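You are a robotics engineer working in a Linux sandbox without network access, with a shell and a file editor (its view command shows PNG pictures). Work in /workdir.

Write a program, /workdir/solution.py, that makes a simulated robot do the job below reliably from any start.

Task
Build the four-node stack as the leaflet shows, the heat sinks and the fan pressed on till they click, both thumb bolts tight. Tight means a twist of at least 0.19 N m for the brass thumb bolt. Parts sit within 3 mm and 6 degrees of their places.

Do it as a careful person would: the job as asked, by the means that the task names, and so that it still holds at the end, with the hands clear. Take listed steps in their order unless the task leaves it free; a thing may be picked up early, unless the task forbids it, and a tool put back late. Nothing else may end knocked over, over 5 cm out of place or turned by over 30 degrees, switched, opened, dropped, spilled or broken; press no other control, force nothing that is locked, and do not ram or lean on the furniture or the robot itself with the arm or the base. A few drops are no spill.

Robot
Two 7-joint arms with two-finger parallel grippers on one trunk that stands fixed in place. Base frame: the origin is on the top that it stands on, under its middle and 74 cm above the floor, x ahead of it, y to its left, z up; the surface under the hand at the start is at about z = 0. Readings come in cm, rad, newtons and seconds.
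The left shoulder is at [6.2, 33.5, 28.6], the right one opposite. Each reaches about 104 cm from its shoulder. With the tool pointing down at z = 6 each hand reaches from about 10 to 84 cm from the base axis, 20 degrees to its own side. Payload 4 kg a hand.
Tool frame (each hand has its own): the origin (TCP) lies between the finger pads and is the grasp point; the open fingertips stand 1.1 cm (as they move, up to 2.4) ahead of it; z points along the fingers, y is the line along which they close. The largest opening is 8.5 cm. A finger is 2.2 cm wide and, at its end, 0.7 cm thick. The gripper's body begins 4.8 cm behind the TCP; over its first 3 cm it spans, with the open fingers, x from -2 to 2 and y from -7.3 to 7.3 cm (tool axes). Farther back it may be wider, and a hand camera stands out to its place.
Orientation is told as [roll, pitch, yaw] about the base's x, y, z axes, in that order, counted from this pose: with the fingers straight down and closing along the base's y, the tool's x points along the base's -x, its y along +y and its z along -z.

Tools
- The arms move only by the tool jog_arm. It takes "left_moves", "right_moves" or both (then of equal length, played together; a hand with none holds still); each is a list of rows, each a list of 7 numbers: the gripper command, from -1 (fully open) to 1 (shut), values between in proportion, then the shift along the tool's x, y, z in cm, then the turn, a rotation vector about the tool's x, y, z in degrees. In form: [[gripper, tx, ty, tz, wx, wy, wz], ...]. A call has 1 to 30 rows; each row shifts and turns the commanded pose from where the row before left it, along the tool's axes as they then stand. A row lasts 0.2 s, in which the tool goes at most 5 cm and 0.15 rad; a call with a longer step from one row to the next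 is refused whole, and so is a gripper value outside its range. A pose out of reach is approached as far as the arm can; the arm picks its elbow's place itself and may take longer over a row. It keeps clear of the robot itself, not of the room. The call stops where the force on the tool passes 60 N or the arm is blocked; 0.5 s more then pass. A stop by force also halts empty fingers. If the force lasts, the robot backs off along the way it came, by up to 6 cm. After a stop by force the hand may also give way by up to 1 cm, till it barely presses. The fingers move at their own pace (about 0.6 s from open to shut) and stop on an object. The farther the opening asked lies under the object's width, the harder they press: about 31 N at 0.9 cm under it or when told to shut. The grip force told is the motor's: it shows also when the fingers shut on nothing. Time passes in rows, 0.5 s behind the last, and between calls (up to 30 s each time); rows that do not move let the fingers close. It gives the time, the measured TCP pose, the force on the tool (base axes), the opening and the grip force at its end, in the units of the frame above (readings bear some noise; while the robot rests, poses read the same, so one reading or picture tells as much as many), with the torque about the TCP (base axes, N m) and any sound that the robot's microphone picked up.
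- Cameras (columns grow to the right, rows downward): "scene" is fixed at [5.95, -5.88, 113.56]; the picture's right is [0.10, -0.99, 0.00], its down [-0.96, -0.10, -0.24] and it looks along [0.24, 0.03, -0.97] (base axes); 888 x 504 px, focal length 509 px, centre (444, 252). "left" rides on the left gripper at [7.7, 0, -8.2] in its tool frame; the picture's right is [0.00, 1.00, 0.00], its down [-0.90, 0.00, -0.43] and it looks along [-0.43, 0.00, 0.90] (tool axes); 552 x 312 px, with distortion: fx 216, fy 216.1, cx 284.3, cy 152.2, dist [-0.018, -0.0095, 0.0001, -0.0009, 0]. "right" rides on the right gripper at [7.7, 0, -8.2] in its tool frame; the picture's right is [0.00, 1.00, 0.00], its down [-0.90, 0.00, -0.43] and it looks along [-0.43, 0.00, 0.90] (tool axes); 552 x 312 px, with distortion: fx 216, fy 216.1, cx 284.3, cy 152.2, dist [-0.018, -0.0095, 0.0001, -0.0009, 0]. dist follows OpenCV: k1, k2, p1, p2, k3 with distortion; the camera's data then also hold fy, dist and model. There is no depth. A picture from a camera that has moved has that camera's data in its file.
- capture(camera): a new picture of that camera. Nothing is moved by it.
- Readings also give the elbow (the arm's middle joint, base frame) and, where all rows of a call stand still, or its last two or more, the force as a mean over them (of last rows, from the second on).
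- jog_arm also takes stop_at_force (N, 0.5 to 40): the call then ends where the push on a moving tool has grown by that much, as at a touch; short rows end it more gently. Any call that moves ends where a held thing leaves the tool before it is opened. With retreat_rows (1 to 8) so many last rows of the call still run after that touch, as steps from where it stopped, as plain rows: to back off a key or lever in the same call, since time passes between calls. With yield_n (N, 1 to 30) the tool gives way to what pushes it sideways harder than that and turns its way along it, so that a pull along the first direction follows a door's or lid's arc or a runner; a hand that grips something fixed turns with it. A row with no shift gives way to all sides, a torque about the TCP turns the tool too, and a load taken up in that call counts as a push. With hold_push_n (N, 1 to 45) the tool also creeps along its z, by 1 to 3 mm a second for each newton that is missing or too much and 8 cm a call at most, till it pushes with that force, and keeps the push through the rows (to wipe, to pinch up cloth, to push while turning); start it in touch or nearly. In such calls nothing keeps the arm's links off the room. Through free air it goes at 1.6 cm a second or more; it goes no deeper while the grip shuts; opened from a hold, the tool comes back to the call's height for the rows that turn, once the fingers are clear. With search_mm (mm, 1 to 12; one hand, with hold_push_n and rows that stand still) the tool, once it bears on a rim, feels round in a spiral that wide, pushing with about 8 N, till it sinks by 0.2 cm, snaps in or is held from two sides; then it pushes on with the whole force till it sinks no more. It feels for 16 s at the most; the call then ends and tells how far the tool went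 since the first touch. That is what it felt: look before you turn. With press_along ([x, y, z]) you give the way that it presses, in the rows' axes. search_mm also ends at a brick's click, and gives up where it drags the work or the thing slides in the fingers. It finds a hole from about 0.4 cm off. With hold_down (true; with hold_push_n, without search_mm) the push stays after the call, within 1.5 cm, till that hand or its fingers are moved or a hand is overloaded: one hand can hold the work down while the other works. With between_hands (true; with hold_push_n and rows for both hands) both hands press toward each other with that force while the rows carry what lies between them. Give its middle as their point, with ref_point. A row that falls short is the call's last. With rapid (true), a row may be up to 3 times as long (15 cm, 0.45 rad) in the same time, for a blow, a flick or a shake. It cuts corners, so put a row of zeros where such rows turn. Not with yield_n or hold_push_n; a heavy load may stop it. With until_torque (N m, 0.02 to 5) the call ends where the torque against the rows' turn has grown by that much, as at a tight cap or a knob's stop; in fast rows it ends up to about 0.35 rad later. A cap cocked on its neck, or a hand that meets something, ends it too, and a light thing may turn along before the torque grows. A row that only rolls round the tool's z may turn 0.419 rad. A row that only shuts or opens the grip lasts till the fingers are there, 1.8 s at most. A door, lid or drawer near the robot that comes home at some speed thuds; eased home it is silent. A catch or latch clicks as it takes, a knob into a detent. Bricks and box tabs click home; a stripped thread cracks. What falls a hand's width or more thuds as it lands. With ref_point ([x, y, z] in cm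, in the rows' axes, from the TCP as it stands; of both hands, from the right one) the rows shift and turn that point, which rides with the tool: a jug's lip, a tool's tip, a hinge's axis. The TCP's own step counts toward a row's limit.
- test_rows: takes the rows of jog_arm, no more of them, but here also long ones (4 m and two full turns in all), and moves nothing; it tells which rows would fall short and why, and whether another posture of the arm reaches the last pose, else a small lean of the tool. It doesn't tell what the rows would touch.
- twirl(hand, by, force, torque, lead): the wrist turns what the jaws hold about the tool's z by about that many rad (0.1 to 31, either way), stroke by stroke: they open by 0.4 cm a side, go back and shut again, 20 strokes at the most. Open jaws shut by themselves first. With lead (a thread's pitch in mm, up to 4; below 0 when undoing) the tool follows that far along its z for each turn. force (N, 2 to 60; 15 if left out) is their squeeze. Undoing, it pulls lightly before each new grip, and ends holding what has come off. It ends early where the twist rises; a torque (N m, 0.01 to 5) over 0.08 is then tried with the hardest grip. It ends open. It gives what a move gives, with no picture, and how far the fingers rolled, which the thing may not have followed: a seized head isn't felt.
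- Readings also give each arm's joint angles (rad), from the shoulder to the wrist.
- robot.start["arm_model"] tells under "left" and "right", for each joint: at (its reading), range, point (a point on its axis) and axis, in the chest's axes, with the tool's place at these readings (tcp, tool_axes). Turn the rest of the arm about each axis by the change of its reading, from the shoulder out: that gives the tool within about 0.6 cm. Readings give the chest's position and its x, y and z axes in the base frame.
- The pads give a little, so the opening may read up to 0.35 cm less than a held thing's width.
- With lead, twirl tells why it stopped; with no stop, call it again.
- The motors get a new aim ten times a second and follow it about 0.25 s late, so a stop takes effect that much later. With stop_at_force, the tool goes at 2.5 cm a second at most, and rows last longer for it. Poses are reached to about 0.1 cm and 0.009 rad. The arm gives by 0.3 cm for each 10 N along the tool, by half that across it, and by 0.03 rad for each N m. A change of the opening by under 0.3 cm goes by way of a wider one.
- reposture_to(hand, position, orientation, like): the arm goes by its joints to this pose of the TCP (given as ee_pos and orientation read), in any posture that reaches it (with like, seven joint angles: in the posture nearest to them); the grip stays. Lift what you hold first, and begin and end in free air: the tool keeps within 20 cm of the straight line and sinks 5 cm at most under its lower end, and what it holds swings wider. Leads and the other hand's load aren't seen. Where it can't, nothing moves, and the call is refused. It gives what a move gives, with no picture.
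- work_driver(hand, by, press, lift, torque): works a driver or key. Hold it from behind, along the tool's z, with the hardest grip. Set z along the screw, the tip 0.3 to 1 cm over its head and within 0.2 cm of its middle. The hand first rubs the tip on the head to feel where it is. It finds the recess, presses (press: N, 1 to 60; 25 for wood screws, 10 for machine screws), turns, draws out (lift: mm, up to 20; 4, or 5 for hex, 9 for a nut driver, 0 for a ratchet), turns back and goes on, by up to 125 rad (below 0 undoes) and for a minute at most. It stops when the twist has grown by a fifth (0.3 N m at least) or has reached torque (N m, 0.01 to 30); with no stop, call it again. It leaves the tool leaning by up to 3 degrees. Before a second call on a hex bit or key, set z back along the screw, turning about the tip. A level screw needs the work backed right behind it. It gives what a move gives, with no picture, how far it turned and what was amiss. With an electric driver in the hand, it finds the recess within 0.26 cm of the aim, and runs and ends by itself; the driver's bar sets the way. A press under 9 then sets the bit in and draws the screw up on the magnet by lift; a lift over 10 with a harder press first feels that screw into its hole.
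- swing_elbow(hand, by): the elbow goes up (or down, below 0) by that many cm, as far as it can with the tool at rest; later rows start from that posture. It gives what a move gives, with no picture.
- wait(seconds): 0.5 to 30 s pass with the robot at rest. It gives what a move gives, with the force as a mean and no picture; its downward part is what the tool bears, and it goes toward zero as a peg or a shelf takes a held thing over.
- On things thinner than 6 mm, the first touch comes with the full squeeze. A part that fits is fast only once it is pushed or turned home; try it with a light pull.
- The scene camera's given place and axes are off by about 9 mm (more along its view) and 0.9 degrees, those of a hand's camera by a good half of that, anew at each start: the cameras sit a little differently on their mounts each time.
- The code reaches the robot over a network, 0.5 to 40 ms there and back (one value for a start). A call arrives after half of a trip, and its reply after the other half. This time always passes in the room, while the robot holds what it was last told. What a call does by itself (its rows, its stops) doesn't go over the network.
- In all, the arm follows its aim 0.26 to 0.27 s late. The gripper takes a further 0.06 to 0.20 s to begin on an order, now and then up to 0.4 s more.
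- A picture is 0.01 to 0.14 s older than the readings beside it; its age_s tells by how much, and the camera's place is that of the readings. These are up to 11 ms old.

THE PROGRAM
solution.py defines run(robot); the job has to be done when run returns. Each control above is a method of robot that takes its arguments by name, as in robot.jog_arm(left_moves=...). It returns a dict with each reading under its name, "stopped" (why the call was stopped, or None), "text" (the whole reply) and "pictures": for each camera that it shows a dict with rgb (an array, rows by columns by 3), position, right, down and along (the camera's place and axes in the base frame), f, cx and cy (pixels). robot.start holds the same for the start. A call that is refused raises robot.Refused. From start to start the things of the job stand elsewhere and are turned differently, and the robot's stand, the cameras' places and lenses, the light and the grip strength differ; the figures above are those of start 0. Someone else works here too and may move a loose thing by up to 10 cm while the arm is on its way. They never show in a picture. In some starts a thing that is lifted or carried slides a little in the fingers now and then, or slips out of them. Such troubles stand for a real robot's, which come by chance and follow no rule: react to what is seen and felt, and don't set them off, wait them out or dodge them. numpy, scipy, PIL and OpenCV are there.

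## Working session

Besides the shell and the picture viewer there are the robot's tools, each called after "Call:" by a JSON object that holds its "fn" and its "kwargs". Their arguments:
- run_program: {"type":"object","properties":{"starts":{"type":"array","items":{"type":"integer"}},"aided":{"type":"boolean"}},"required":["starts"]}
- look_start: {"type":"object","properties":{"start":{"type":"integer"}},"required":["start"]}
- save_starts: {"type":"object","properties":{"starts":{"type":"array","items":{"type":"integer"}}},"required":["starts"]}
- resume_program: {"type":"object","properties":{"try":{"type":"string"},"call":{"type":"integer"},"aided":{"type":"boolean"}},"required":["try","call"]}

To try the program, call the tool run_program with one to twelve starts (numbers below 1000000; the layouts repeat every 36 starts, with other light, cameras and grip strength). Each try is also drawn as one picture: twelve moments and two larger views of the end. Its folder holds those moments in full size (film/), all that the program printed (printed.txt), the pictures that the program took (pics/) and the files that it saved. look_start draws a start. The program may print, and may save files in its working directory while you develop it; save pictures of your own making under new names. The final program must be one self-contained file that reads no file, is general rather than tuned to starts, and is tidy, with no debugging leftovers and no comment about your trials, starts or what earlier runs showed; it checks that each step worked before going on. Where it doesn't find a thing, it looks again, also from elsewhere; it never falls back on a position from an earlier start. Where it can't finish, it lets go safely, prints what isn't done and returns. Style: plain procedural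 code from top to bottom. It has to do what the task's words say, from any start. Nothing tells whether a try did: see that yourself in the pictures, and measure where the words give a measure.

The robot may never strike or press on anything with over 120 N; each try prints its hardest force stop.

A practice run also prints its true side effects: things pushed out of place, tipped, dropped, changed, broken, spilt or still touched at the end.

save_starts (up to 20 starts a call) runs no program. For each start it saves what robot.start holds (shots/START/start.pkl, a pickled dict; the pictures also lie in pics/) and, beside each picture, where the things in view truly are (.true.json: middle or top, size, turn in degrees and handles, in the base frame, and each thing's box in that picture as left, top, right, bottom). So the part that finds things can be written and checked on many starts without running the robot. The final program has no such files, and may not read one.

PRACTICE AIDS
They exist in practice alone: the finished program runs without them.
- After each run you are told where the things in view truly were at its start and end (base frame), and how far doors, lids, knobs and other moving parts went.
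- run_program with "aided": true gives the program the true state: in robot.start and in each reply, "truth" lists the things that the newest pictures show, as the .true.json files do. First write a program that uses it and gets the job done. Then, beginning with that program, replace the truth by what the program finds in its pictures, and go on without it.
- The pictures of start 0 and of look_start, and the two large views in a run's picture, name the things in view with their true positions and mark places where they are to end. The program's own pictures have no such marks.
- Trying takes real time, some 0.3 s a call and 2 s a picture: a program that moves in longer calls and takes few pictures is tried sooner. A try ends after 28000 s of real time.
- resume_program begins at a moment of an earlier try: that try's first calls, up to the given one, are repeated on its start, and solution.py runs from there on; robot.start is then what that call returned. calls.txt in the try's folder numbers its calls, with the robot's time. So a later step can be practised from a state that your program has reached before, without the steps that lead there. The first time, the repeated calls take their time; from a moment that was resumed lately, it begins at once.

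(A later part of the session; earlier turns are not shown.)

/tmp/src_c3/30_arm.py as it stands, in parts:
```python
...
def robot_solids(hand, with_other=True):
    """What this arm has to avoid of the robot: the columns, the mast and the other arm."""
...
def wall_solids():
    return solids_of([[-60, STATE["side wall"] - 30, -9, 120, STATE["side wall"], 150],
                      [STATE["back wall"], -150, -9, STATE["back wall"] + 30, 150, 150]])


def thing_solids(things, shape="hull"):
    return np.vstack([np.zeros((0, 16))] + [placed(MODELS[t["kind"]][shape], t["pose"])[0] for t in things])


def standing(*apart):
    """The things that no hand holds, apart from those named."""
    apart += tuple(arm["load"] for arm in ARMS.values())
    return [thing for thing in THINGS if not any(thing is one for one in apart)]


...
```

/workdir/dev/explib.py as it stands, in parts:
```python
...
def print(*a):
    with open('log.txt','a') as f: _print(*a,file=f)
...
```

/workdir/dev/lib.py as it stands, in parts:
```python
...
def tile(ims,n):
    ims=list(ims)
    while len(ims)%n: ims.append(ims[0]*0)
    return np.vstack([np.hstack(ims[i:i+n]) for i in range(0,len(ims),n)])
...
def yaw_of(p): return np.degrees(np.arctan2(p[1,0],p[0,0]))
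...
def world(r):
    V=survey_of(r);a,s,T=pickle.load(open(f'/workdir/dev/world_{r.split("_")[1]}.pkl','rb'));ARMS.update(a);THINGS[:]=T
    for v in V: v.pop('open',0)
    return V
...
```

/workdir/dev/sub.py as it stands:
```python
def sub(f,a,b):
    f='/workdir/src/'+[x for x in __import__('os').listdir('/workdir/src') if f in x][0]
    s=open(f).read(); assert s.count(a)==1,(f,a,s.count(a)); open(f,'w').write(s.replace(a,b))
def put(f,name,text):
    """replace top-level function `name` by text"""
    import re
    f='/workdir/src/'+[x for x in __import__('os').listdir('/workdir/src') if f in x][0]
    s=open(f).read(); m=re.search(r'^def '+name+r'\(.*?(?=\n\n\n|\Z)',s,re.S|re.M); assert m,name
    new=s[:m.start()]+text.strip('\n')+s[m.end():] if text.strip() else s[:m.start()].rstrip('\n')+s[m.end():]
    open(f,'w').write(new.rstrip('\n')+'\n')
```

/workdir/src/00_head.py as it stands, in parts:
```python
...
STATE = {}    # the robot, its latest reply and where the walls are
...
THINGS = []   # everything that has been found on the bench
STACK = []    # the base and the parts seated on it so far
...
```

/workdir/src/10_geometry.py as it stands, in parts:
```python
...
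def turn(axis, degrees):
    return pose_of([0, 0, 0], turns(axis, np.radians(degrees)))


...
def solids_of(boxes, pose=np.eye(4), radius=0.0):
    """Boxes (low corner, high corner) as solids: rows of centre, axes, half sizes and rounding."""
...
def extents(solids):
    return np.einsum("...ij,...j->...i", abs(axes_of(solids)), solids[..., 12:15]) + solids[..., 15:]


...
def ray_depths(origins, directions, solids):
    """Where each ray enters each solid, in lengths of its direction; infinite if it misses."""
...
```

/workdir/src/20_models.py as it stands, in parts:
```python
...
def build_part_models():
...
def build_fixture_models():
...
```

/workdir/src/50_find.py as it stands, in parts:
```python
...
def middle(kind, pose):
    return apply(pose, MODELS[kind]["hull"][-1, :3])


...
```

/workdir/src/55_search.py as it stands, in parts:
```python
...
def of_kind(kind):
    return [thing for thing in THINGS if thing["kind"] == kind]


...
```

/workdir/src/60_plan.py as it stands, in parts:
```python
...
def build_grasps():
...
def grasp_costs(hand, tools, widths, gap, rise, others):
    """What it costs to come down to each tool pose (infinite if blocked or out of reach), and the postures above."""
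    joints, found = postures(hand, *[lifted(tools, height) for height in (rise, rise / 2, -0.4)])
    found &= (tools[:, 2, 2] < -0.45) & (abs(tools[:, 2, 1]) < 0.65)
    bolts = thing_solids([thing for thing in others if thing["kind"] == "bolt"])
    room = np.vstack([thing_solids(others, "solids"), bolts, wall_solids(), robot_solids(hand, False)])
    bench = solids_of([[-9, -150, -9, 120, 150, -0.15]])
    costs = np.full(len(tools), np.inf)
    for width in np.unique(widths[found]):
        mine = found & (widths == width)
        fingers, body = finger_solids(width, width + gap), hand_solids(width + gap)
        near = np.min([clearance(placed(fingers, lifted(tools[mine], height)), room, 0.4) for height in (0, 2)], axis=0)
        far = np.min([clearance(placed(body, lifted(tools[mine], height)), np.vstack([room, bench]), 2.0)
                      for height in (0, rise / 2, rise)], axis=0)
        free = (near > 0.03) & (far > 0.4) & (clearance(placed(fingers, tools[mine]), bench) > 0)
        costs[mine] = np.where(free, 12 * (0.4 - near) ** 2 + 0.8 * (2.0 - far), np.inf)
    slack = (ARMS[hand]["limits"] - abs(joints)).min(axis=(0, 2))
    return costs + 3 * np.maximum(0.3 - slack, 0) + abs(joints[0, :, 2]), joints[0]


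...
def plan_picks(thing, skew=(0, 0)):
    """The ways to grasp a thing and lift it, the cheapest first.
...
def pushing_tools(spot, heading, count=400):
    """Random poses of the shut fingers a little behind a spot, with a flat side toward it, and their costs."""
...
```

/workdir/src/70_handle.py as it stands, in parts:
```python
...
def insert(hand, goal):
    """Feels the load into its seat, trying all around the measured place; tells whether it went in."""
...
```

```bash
    move_line(hand, lifted(arm["aim"], 5.0), 1.0, stop_at_force=15)


def approach(plan):
    """Brings the fingers down beside a thing, after a last look that it is still there; tells whether they got there."""
    thing, hand, kind = plan["thing"], plan["hand"], plan["thing"]["kind"]
    set_opening(hand, plan["opening"])
    if not travel(hand, plan["posture"]):
        return False
    above = ARMS[hand]["aim"]
    pose, score = fit(kind, thing["pose"], [take_view(hand)], screens_for(thing), RESTING / 3, rounds=(6, 1))
    if kind == "bolt" and pose[2, 2] > 0.9:
        pose = shift(*(pose - thing["pose"])[:3, 3]) @ thing["pose"]
    LOG("last look", kind, round(score, 2), step_between(thing["pose"], pose) * [10, 10, 10, 57, 57, 57])  #DEV
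    if score < 0.08 or not same_pose(kind, pose, thing["pose"], 0.3, 6):
        if not alike(MISSES, plan["tool"], 4, 180).any():
            return False
        pose = thing["pose"]
    tool, thing["pose"] = pose @ inverse(thing["pose"]) @ plan["tool"], pose
    move_line(hand, tool, 0.5, stop_at_force=6)
    if distance(tool_pose(hand), tool) < 0.35:
        return True
    move_line(hand, above, 1.0)
    return False


def push(plan):
    """Shoves a thing along the bench; tells whether the fingers went all the way."""
    hand = plan["hand"]
    if not approach(plan):
        return False
    done = move_line(hand, shift(*plan["stroke"]) @ ARMS[hand]["aim"], 0.4,
                     stop_at_force=25 if plan["thing"]["kind"] == "base" else 6)
    move_line(hand, shift(*-0.6 * unit(plan["stroke"])) @ ARMS[hand]["aim"], 0.5)
    move_line(hand, lifted(ARMS[hand]["aim"], 5.0), 1.0, stop_at_force=15)
    return done


def pick_up(plan):
    """Grasps a thing and lifts it; tells whether the hand then holds it."""
    thing, hand, width = plan["thing"], plan["hand"], plan["grasp"]["width"]
    arm, rise = ARMS[hand], rise_of(thing["kind"], thing["pose"])
    if not approach(plan):
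        return False
    tool, tip = arm["aim"], shift(0, 0, 2)
    offset = step_between(tool_pose(hand) @ tip, thing["pose"] @ plan["grasp"]["pose"] @ tip) * [1, 0, 1, 0, 1, 0]
    thing["in hand"] = tip @ nudge(offset) @ inverse(plan["grasp"]["pose"] @ tip)
    thing["width"], arm["load"] = width, thing
    if width - 0.4 < set_opening(hand, 0) < plan["opening"] - 0.5:
        move_line(hand, lifted(tool, rise), 0.5, stop_at_force=15)
        if load_lost(hand) or distance(tool_pose(hand), tool) > rise - 1:
            return not load_lost(hand)
        move_line(hand, tool, 0.5, stop_at_force=6)
    set_opening(hand, plan["opening"])
    arm["load"] = None
    move_line(hand, lifted(tool, rise), 1.0)
    return False


def check_load(hand, view):
    """Measures how the load sits in the fingers, where it may have slid down and turned."""
    load = ARMS[hand]["load"]
    kind, pads = load["kind"], view["tool"] @ shift(0, 0, 1.8)
    tight, wide = np.array([0.06, 0.04, 0.03, 0.005, 0.01, 0.01]), np.array([0.2, 0.04, 0.15, 0.01, 0.08, 0.01])
    if kind in ("heat sink", "drive", "bolt"):
        wide = tight * [1, 1, 4, 1, 1, 1]
    pose, score = fit(kind, load["pose"], [view], thing_solids([]), tight, pads, (6, 1))
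    slid, slid_score = max((fit(kind, shift(0, 0, -drop) @ load["pose"], [view], thing_solids([]), wide, pads, (30, 10, 1))
                            for drop in (0.1, 0.35, 0.6, 0.85)), key=lambda entry: entry[1])
    LOG("in hand", round(score, 2), step_between(pads, pose @ inverse(load["pose"]) @ pads) * [10, 10, 10, 57, 57, 57], round(slid_score, 2), step_between(pads, slid @ inverse(load["pose"]) @ pads) * [10, 10, 10, 57, 57, 57], "SLID" * int(slid_score > 1.25 * score))  #DEV
    load["pose"] = slid if slid_score > 1.25 * score else pose
    load["in hand"] = inverse(view["tool"]) @ load["pose"]


def check_plate(view):
    """The pose of the stack's top plate in a picture; None if the stack has moved off and had to be searched for."""
    plate = top_plate()
    pose, score = fit(plate["kind"], plate["pose"], [view], screens_for(plate), RESTING / 3, rounds=(10, 1))
    LOG("support", plate["kind"], round(score, 2), step_between(plate["pose"], pose) * [10, 10, 10, 57, 57, 57])  #DEV
    if score < 0.1:
        find_stack()
        return None
    if plate is STACK[0] or not same_pose(plate["kind"], pose, plate["pose"], 0.25, 2):
        move_stack(pose)
    return pose


def measured_seat(kind, plate_pose, view):
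    """Where the next part has to go. Plates are set halfway toward the stack's axis, so that the bolt holes stay in line."""
    support, offset = seat_of(kind)
    pose = plate_pose @ inverse(top_plate()["pose"]) @ support["pose"]
    if kind in (*DECKS, "roof"):
        pose = support["pose"] @ nudge(step_between(support["pose"], pose) / 2)
    if kind == "heat sink":
        pose = fit("board", pose, [view], screens_for(support), RESTING / 4, rounds=(6, 1))[0]
    return pose @ offset


def heard_snap():
    return "snap" in STATE["reply"]["text"].partition("heard")[2]


def set_down(hand, tool, start, force):
    """Lowers the load from `start` cm above a tool pose until it bears; tells how much too high it stays."""
    if move_line(hand, lifted(tool, start), 1.0, stop_at_force=6):
        move_line(hand, lifted(tool, -0.5), 0.15, stop_at_force=force)
    LOG("down", (tool_pose(hand) - tool)[:3, 3] * 10)  #DEV
    return tool_pose(hand)[2, 3] - tool[2, 3]


def spiral(number):
    """Small level shifts that cover a growing disc evenly."""
    return shift(*0.06 * np.sqrt(number) * np.array([np.cos(2.4 * number), np.sin(2.4 * number), 0]))


def insert(hand, goal):
    """Feels the load into its seat, trying all around the measured place; tells whether it went in."""
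    load = ARMS[hand]["load"]
    tool, depth = goal @ inverse(load["in hand"]), SEAT_DEPTHS.get(load["kind"], 0.6)
    heights = [depth]
    for number in range(14):
        heights.append(set_down(hand, spiral(number) @ tool, max(heights) + 0.4, 4))
        sunk = heights[-1] < max(0.3 * depth, max(heights[1:]) - 0.85 * depth)
        if load["kind"] in CLICKING:
            if sunk and not heard_snap():
                move_line(hand, lifted(ARMS[hand]["aim"], -1), 0.1, stop_at_force=14)
            sunk = heard_snap()
        if load_lost(hand) or heights[-1] > depth + 1:
            break
        if sunk:
            move_line(hand, lifted(ARMS[hand]["aim"], -0.6), 0.1, stop_at_force=4)
            return True
        move_line(hand, lifted(ARMS[hand]["aim"], max(heights) + 0.3 - heights[-1]), 1.0)
    return False


def insert_bolt(hand, goal):
    """Feeds a bolt down its hole, feeling around wherever its tip meets a rim; tells whether it went to the bottom."""
    tool, height, number = goal @ inverse(ARMS[hand]["load"]["in hand"]), rise_of("bolt", goal) - 1.6, 0
    while number < 30 and not load_lost(hand):
        reached = set_down(hand, spiral(number) @ tool, height + 0.4, 2.5)
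        if reached < 0.3:
            return not load_lost(hand)
        if reached < height - 2.2:
            tool, height, number = spiral(number) @ tool, reached, 0
        number += 1
        move_line(hand, lifted(ARMS[hand]["aim"], max(height - reached, 0) + 0.3), 1.0)
    return False


def sits_well(hand, thing, goal):
    """Whether the part that the hand has just let go of is seen in its seat, if need be from more sides."""
    views = [take_view(hand)]
    for more, spread in ((0, RESTING / 3), (2, LOOSE / 3)):
        views += look_around(middle(thing["kind"], goal), more)
        pose, score = fit(thing["kind"], goal, views, screens_for(thing), spread, rounds=(10, 1))
        LOG("after", thing["kind"], round(score, 2), step_between(goal, pose) * [10, 10, 10, 57, 57, 57])  #DEV
        if score > (0.1 if more else 0.17) and same_pose(thing["kind"], pose, goal, 0.25, 4):
            return True
    return False


def seat_load(plan):
    """Carries the load to the stack, sets it in its seat and lets go; tells whether it sits there."""
    thing, hand, kind = plan["thing"], plan["hand"], plan["thing"]["kind"]
    for _ in range(2):
        if not travel(hand, plan["arrival"]):
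            return False
        view = take_view(hand)
        plate_pose = None if load_lost(hand) else check_plate(view)
        if plate_pose is None:
            return False
        check_load(hand, view)
        goal = measured_seat(kind, plate_pose, view)
        if insert_bolt(hand, goal) if kind == "bolt" else insert(hand, goal):
            let_go(hand)
            return kind in (*CLICKING, "bolt") or sits_well(hand, thing, goal)
        move_line(hand, lifted(ARMS[hand]["aim"], view["tool"][2, 3] - tool_pose(hand)[2, 3]), 0.5, stop_at_force=15)
    return False


def set_aside(hand, goals=()):
    """Puts the load down at one of the goals or else on any free spot; failing that, on what is right below it."""
    load = ARMS[hand]["load"]
    for places in filter(None, (goals, free_places(load))):
        tools = np.array([twin for place in places for twin in twins(load["kind"], place)]) @ inverse(load["in hand"])
        costs, joints = grasp_costs(hand, tools, np.full(len(tools), load["width"]), RELEASE_GAP,
                                    rise_of(load["kind"], places[0]), standing())
        best = np.argmin(costs + 0.3 * abs(joints - reading(hand, "joint angles")).max(axis=1))
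        if np.isfinite(costs[best]) and not load_lost(hand) and travel(hand, joints[best]):
            if load["kind"] == "bolt":
                insert_bolt(hand, tools[best] @ load["in hand"])
            else:
                set_down(hand, tools[best], 1.5, 3)
            break
    else:
        if not load_lost(hand):
            move_line(hand, shift(0, 0, 2.5 - tool_pose(hand)[2, 3]) @ ARMS[hand]["aim"], 0.5, stop_at_force=3)
    let_go(hand)


def carry_out(plan):
    """Pushes, moves or seats a thing as planned, and leaves the hand empty; tells whether that worked."""
    if plan["job"] == "push":
        return push(plan)
    worked = pick_up(plan) and (plan["job"] == "detour" or seat_load(plan))
    if ARMS[plan["hand"]]["load"]:
        set_aside(plan["hand"], [plan["goal"]] * (plan["job"] == "detour"))
    return worked


def install(kind):
    """Puts the next part of a kind on the stack; tells whether it is there."""
    surveys = 0
    for _ in range(14):
        for drive in of_kind(kind) * (kind == "drive"):
            if abs(drive["pose"][2, 1]) > 0.7 and "read" not in drive:
                read_label(drive)
        plans = next_plans(kind)
        if cheapest(plans)["cost"] >= 30 and surveys < 2:
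            surveys += 1
            THINGS[:] = [thing for thing in THINGS if thing["kind"] != kind or thing["seated"]]
            search(kind, survey(bench_spots(3.0 * surveys)), [-99, -199], [199, STATE["side wall"] + 90],
                   more=ORDER.count(kind) - len(of_kind(kind)))
            continue
        if not plans:
            break
        plan = cheapest(plans)
        LOG("PLAN", kind, plan["job"], plan["thing"]["kind"] * (plan["thing"]["kind"] != kind), plan["hand"], round(plan["cost"], 1), DESC(plan["thing"]["pose"]), "tool", DESC(inverse(plan["thing"]["pose"]) @ plan["tool"]), round(plan["opening"], 1), plan.get("stroke", ""))  #DEV
        if not carry_out(plan):
            LOG("MISS")  #DEV
            MISSES.append(plan["tool"])
        elif plan["job"] == "seat":
            support, offset = seat_of(kind)
            plan["thing"].update(seated=True, pose=support["pose"] @ offset)
            STACK.append(plan["thing"])
            return True
        find_again(plan["thing"])
    return False
E
cat > src/80_job.py <<'E'


# ---------------------------------------------------------------- the bolts

RUNNING_TORQUE, FINAL_TORQUE = 0.1, 0.25   # N m; the task asks for at least 0.19


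def make_room():
    """Shoves the bare base away from the robot's column if no hand could turn a bolt where it stands."""
    for _ in range(3):
        cost = stroke_cost(STACK[0])
        plans = [plan for plan in plan_push(STACK[0], (1.5, 3, 4.5), stroke_cost) if plan["cost"] < cost] if cost > 14 else []
        LOG("ROOM", cost, cheapest(plans)["cost"], cheapest(plans).get("stroke"))  #DEV
        if not plans:
            return
        if not push(cheapest(plans)):
            MISSES.append(cheapest(plans)["tool"])
        find_stack()


def turn_down(hand, start, angle):
    """Turns a knob stroke by stroke, held lightly while it runs free; tells whether it twice bore the final torque."""
    turned, firm, holds = 0.0, False, 0
    whole_thread = 360 * THREAD_LENGTH / THREAD_PITCH
    for _ in range(150):
        move_line(hand, start, 3.5)
        set_opening(hand, 0 if firm else KNOB_WIDTH - 0.4)
        stroke = 40 if firm else angle
        end = start @ turn(2, stroke) @ shift(0, 0, THREAD_PITCH * stroke / 360)
        move_line(hand, end, 0.6 if firm else 3.5, until_torque=FINAL_TORQUE if firm else RUNNING_TORQUE)
        resisted = "torque" in (STATE["reply"]["stopped"] or "")
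        turned += np.degrees(step_between(start, tool_pose(hand))[5])
        LOG("stroke", round(turned), firm, resisted, reading(hand, "ft_force"), reading(hand, "finger_force"))  #DEV
        holds = holds + 1 if firm and resisted else 0
        firm = resisted or turned > 1.15 * whole_thread
        set_opening(hand, KNOB_WIDTH + 1.0)
        if holds == 2 or turned > 1.4 * whole_thread:
            break
    move_line(hand, start, 3.5)
    return holds == 2


def knob_offset(bolt, hole, view):
    """How far a bolt's knob is seen from where it sits when screwed home, as a shift."""
    spread = np.array([0.05, 0.05, 0.15, 1e-5, 1e-5, 1e-5])
    fits = [fit("bolt", shift(0, 0, rise) @ hole, [view], screens_for(bolt), spread, rounds=(10, 1)) for rise in (0, THREAD_LENGTH)]
    LOG("knob", *[((pose - hole)[:3, 3] * 10, round(score, 2)) for pose, score in fits])  #DEV
    return (max(fits, key=lambda entry: entry[1])[0] - hole)[:3, 3]


def tighten(bolt):
    """Screws a bolt that stands in its hole down to the final torque; tells whether it is then tight and home."""
    home = inverse(top_plate()["pose"]) @ shift(0, 0, -THREAD_LENGTH) @ bolt["pose"]
    for _ in range(3):
        plans = plan_strokes(top_plate()["pose"] @ home, standing(bolt))
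        if not plans:
            return False
        plan = min(plans, key=lambda one: one["cost"] + np.sum(miss_costs(one["tool"])))
        hand = plan["hand"]
        LOG("TIGHTEN", hand, plan["angle"], plan["cost"], plan["posture"])  #DEV
        MISSES.append(plan["tool"])
        set_opening(hand, KNOB_WIDTH + 1.0)
        view = take_view(hand) if travel(hand, plan["posture"]) else None
        roof = check_plate(view) if view else None
        if roof is None:
            continue
        start = plan["tool"].copy()
        start[:2, 3] = (roof @ home)[:2, 3] + knob_offset(bolt, roof @ home, view)[:2]
        move_line(hand, lifted(start, 3.0))
        tight = move_line(hand, start, 0.5, stop_at_force=5) and turn_down(hand, start, plan["angle"])
        move_line(hand, lifted(start, 4.0), 1.0)
        if tight and knob_offset(bolt, roof @ home, take_view(hand))[2] < 0.6 * THREAD_LENGTH:
            return True
    return False


# ---------------------------------------------------------------- the job

def build(undone):
    """Works through the list of steps and strikes out each one that is done."""
    first_survey()
    for attempt in (1, 2):
        if not of_kind("base"):
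            search("base", survey(bench_spots(3.0 * attempt)), [-99, -199], [199, STATE["side wall"] + 90])
    if not of_kind("base"):
        return
    STACK.extend(of_kind("base"))
    STACK[0]["seated"] = True
    make_room()
    for kind in ORDER:
        if not install(kind):
            return
        undone.remove(f"fit the {kind}")
    for bolt in [thing for thing in STACK if thing["kind"] == "bolt"]:
        if tighten(bolt):
            undone.remove("tighten a bolt")


def run(robot):
    for collection in (STATE, ARMS, THINGS, STACK, MISSES):
        collection.clear()
    STATE.update(robot=robot, reply=robot.start)
    for hand in HANDS:
        learn_arm(hand)
    build_part_models()
    build_fixture_models()
    build_grasps()
    undone = [f"fit the {kind}" for kind in ORDER] + ["tighten a bolt"] * 2
    try:
        build(undone)
    except robot.Refused as refusal:
        print("The robot refused a call:", refusal)
    for hand in sorted(HANDS, key=parked):
        if ARMS[hand]["load"]:
            set_aside(hand)
        park(hand)
    print("Not done: " + ", ".join(undone) if undone else "The stack is built and both bolts are tight.")
    LOG("RESULT", undone)  #DEV
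E
python - <<'E'
import sys; sys.path.insert(0,'dev')
from sub import *
sub('20_','''BOLT_HOLES =''','''ORDER = [kind for deck in DECKS for kind in (deck, "board", "drive", "heat sink")] + ["roof", "fan", "bolt", "bolt"]
BOLT_HOLES =''')
put('40_','bench_spots','''
def bench_spots(scatter=0.0):
    """Spots that cover the work place, each moved at random by up to `scatter`, with the hand that looks at it."""
    spots = ((60, 12, "right"), (40, 14, "right"), (17, 16, "right"), (36, 38, "right"),
             (22, 48, "left"), (18, 68, "left"), (40, 66, "left"), (57, 74, "left"))
    return [(*[x, STATE["side wall"] + y] + RANDOM.uniform(-scatter, scatter, 2), hand) for x, y, hand in spots]
''')
E
cat > dev/plan.py <<'E'
exec(open('/workdir/dev/lib.py').read())
build_part_models();build_fixture_models();t=time.time();build_grasps()
for r in sys.argv[1:]:
    world(r)
    for t in THINGS: t['seated']=False
    STACK[:]=of_kind('base');STACK[0]['seated']=True;out=[];t0=time.time()
    c=stroke_cost(STACK[0]);out.append(f'S{c:.1f}')
    if c>14:
        p=cheapest(plan_push(STACK[0],(1.5,3,4.5),stroke_cost));out.append(f"ROOM {p['cost']:.1f} {p.get('stroke')}")
        if 'goal' in p: STACK[0]['pose']=p['goal'];out.append(f'S{stroke_cost(STACK[0]):.1f}')
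    for kind in ORDER:
        sup,off=seat_of(kind);seat=sup['pose']@off;C=[t for t in THINGS if t['kind']==kind and not t['seated']]
        if not C: th={'kind':kind};THINGS.append(th);out.append(kind[:2]+'?')
        for i in range(4*bool(C)):
            p=cheapest(next_plans(kind))
            if p['cost']>=30: th=C[0];out.append(f"FAIL {kind} {desc(th['pose'])} {p['cost']:.0f}");break
            th=p['thing'];th['pose']=p['goal']
            if p['job']=='push': out.append(f"PUSH {kind[:2]}{p['hand'][0].upper()}{p['cost']:.0f} {p['stroke'][:2].round()} tilt {np.degrees(np.arcsin(p['tool'][2,:2])).round()}")
            elif p['cost']>7.5 or abs(p['tool'][2,1])>.1 and kind!='board': out.append(f"{'*'*(p['job']!='seat')}{th['kind'][:2]}{p['hand'][0].upper()}{p['cost']:.0f}g{p['opening']-p['grasp']['width']:.1f}r{np.degrees(np.arcsin(p['tool'][2,1])):.0f}")
            if p['job']=='seat': break
        th['pose']=seat;th['seated']=True;STACK.append(th)
    print(r,round(time.time()-t0),*out)
E
sh dev/build.sh; time sh dev/all.sh dev/plan.py
```

```text
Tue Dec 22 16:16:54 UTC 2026
9_0 6 S4.0
10_1 4 S4.0 dr?
9_2 3 S5.2 he?
10_3 5 S4.0 *heL10g1.1r-0
10_4 6 S4.0 *heL8g1.8r0 he?
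10_5 10 S4.0 PUSH heR14 [4. 1.] tilt [-12. -40.] *heR8g1.8r-0
10_6 13 S4.0 FAIL heat sink [57.01 -43.96 0.00] yaw 154.9 tilt 0.0 30
10_7 15 S4.0 *heR8g1.9r-0 FAIL heat sink [58.36 -38.67 -0.00] yaw 67.8 tilt 0.0 30
10_8 16 S4.0 FAIL heat sink [54.44 -42.03 0.00] yaw 74.4 tilt 0.0 38
10_9 6 S8.2
10_10 10 S32.0 ROOM 10.1 [4.03 0.   0.  ] S4.7
10_11 3 S4.0
10_12 7 S4.6 *boL9g1.1r3 *drR10g0.8r0 he?
10_13 7 S4.0
9_19 17 S5.5 *heR9g1.9r0 PUSH heR11 [-7.  0.] tilt [-17.  39.]
19_14 4 S4.7
19_15 9 S4.4 *drR8g2.2r20 FAIL heat sink [72.93 -63.49 -0.00] yaw 96.4 tilt 0.0 30
19_16 4 S4.0 he?
19_17 20 S8.4 FAIL drive [57.16 -59.49 -0.00] yaw 9.5 tilt 0.0 30
19_18 3 S4.0
19_20 5 S4.0
19_21 15 S6.8 FAIL heat sink [39.21 -62.56 0.00] yaw 150.5 tilt 0.0 30
19_22 4 S4.0
19_23 10 S4.0 FAIL heat sink [50.92 -39.74 -0.00] yaw 178.3 tilt 0.0 37
19_24 6 S4.0 *drR8g1.4r0 *boR8g0.8r-3 dr?
19_25 6 S4.0 he? *boR10g1.9r-10 he?
20_26 10 S4.0 FAIL heat sink [52.21 -46.16 0.00] yaw 1.5 tilt 0.0 37
20_27 16 S4.0 *heR8g1.1r0 *drR8g0.8r-0 PUSH heR10 [-7.  0.] tilt [-18.  20.]
20_28 24 S4.0 FAIL heat sink [59.73 -54.88 0.00] yaw 115.5 tilt 0.0 30
20_29 3 S4.0 he?
20_30 17 S4.0 FAIL heat sink [59.07 -40.75 0.00] yaw 3.7 tilt 0.0 30
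20_31 12 S4.0 FAIL heat sink [54.62 -40.55 -0.00] yaw 80.3 tilt 0.0 30
20_32 5 S4.0
20_33 3 S4.4
20_34 17 S32.0 ROOM 36.3 [-0.9  -2.47  0.  ] S32.0
20_35 23 S4.0 PUSH heR10 [-10.   0.] tilt [-11.  31.] *boR11g1.9r19 he?
real	3m13.921s
user	6m9.371s
sys	0m6.717s
```

```bash
cd /workdir && python - <<'E'
import sys; sys.path.insert(0,'dev')
from sub import *
sub('60_','''    bolts = thing_solids([thing for thing in others if thing["kind"] == "bolt"])
    room = np.vstack([thing_solids(others, "solids"), bolts, wall_solids(), robot_solids(hand, False)])
''','''    knobs = [solids_of([np.tile(middle("bolt", one["pose"]), 2)], radius=1.25) for one in others if one["kind"] == "bolt"]
    room = np.vstack([thing_solids(others, "solids"), *knobs, wall_solids(), robot_solids(hand, False)])
''')
E
cat > dev/hard.py <<'E'
exec(open('/workdir/dev/lib.py').read())
build_part_models();build_fixture_models();build_grasps()
CASES={'10_5':None,'10_6':(57,-44),'10_7':(58.4,-38.7),'10_8':(54.4,-42),'9_19':(46.4,-86.9),'19_17':(57.2,-59.5),'19_21':(39.2,-62.6),'19_23':(50.9,-39.7),'20_26':(52.2,-46.2),'20_28':(59.7,-54.9),'20_30':(59,-40.7),'20_31':(54.6,-40.5)}
def case(r):
    world(r);STACK[:]=of_kind('base');STACK[0]['seated']=True
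    C=of_kind('heat sink')+of_kind('drive')
    t=min(C,key=lambda t:np.linalg.norm(t['pose'][:2,3]-CASES[r]) if CASES[r] else t['pose'][1,3])
    THINGS[:]=[u for u in THINGS if u is t or u['kind'] not in('heat sink','drive','board')]
    return t
if len(sys.argv)>1:
  for r in CASES:
    t=case(r);c=middle(t['kind'],t['pose']);b=min(of_kind('bolt'),key=lambda u:u['pose'][1,3])['pose'][:3,3]
    print(r,t['kind'],'wall',round(c[1]-STATE['side wall'],1),'bolt rel',(b-c)[:2].round(1),'yaw',round(yaw_of(t['pose'])))
    o=[]
    for roll in (0,5,10,15):
        n=[y for y in range(-45,46,3) if any(plan_picks(t,(y,s*roll)) for s in (1,-1))];o.append(f'r{roll}:{len(n)}'+(f'({min(n,key=abs)})' if n else ''))
    hull=thing_solids([t]);P=[]
    for h in range(0,360,20):
        way=turn(2,h)[:3,0];spot=hull[0,:3]+ray_depths(hull[0,:3],way[None],hull)[0,0]*way-[0,0,extents(hull)[0,2]-.15]
        T,own=pushing_tools(spot,h,2000);k=sum(np.isfinite(grasp_costs(H,T,0*own,0,5,standing())[0]).sum() for H in ['right'])
        if k:P.append(f'{h}:{k}')
    print('    ',*o,' push',*P)
E
time python dev/hard.py x
```

```text
10_5 heat sink wall 3.2 bolt rel [-2.7  7. ] yaw 167
     r0:0 r5:0 r10:0 r15:0  push 0:2 140:1 160:14 180:47 200:136 220:160 240:97 260:42 280:10 300:1
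10_6 heat sink wall 5.5 bolt rel [-2.4  5.5] yaw 155
     r0:0 r5:0 r10:0 r15:0  push 0:13 20:1 100:1 120:1 140:5 160:6 180:17 200:40 220:13 240:3 340:3
10_7 heat sink wall 5.8 bolt rel [-4.   5.6] yaw 68
     r0:0 r5:0 r10:7(-6) r15:1(9)  push 0:10 100:3 120:1 140:5 160:15 180:26 200:35 220:32 240:11 260:8 280:4
10_8 heat sink wall 2.5 bolt rel [1.5 8.2] yaw 74
     r0:0 r5:0 r10:0 r15:0  push 0:39 20:1 260:4 280:34 300:59 320:66 340:61
9_19 heat sink wall 2.6 bolt rel [2.9 7.8] yaw 18
     r0:0 r5:0 r10:0 r15:0  push 0:55 20:7 180:3 260:17 280:65 300:84 320:102 340:132
19_17 drive wall 5.0 bolt rel [-2.   5.2] yaw 10
     r0:0 r5:0 r10:4(9) r15:2(-3)  push 0:51 20:1 180:26 200:26
19_21 heat sink wall 1.7 bolt rel [1.9 9.3] yaw 150
     r0:0 r5:0 r10:0 r15:0  push 0:4 180:17 200:12 220:1 260:4 300:1 320:1 340:2
19_23 heat sink wall 4.8 bolt rel [1.4 6.8] yaw 178
     r0:0 r5:0 r10:1(3) r15:0  push 0:67 20:17 40:2 60:3 80:11 180:11 200:2 260:5 280:1 300:28 320:91 340:107
20_26 heat sink wall 3.3 bolt rel [3.7 5.9] yaw 1
     r0:0 r5:0 r10:0 r15:0  push 0:52 20:16 180:2 260:23 280:41 300:49 320:72 340:102
20_28 heat sink wall 4.6 bolt rel [-4.7  5.4] yaw 116
     r0:0 r5:0 r10:3(-21) r15:2(-9)  push 0:1 120:1 140:10 160:13 180:19 200:19 220:28 240:8 260:8 280:1 300:1
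20_30 heat sink wall 3.8 bolt rel [-5.4  5.7] yaw 4
     r0:0 r5:0 r10:3(-12) r15:0  push 140:3 160:6 180:13 200:19 220:41 240:25 260:16 280:8 300:9
20_31 heat sink wall 3.7 bolt rel [-1.  6.] yaw 80
     r0:0 r5:0 r10:0 r15:0  push 0:8 220:4 340:8
real	1m37.894s
user	1m37.088s
sys	0m0.855s
```

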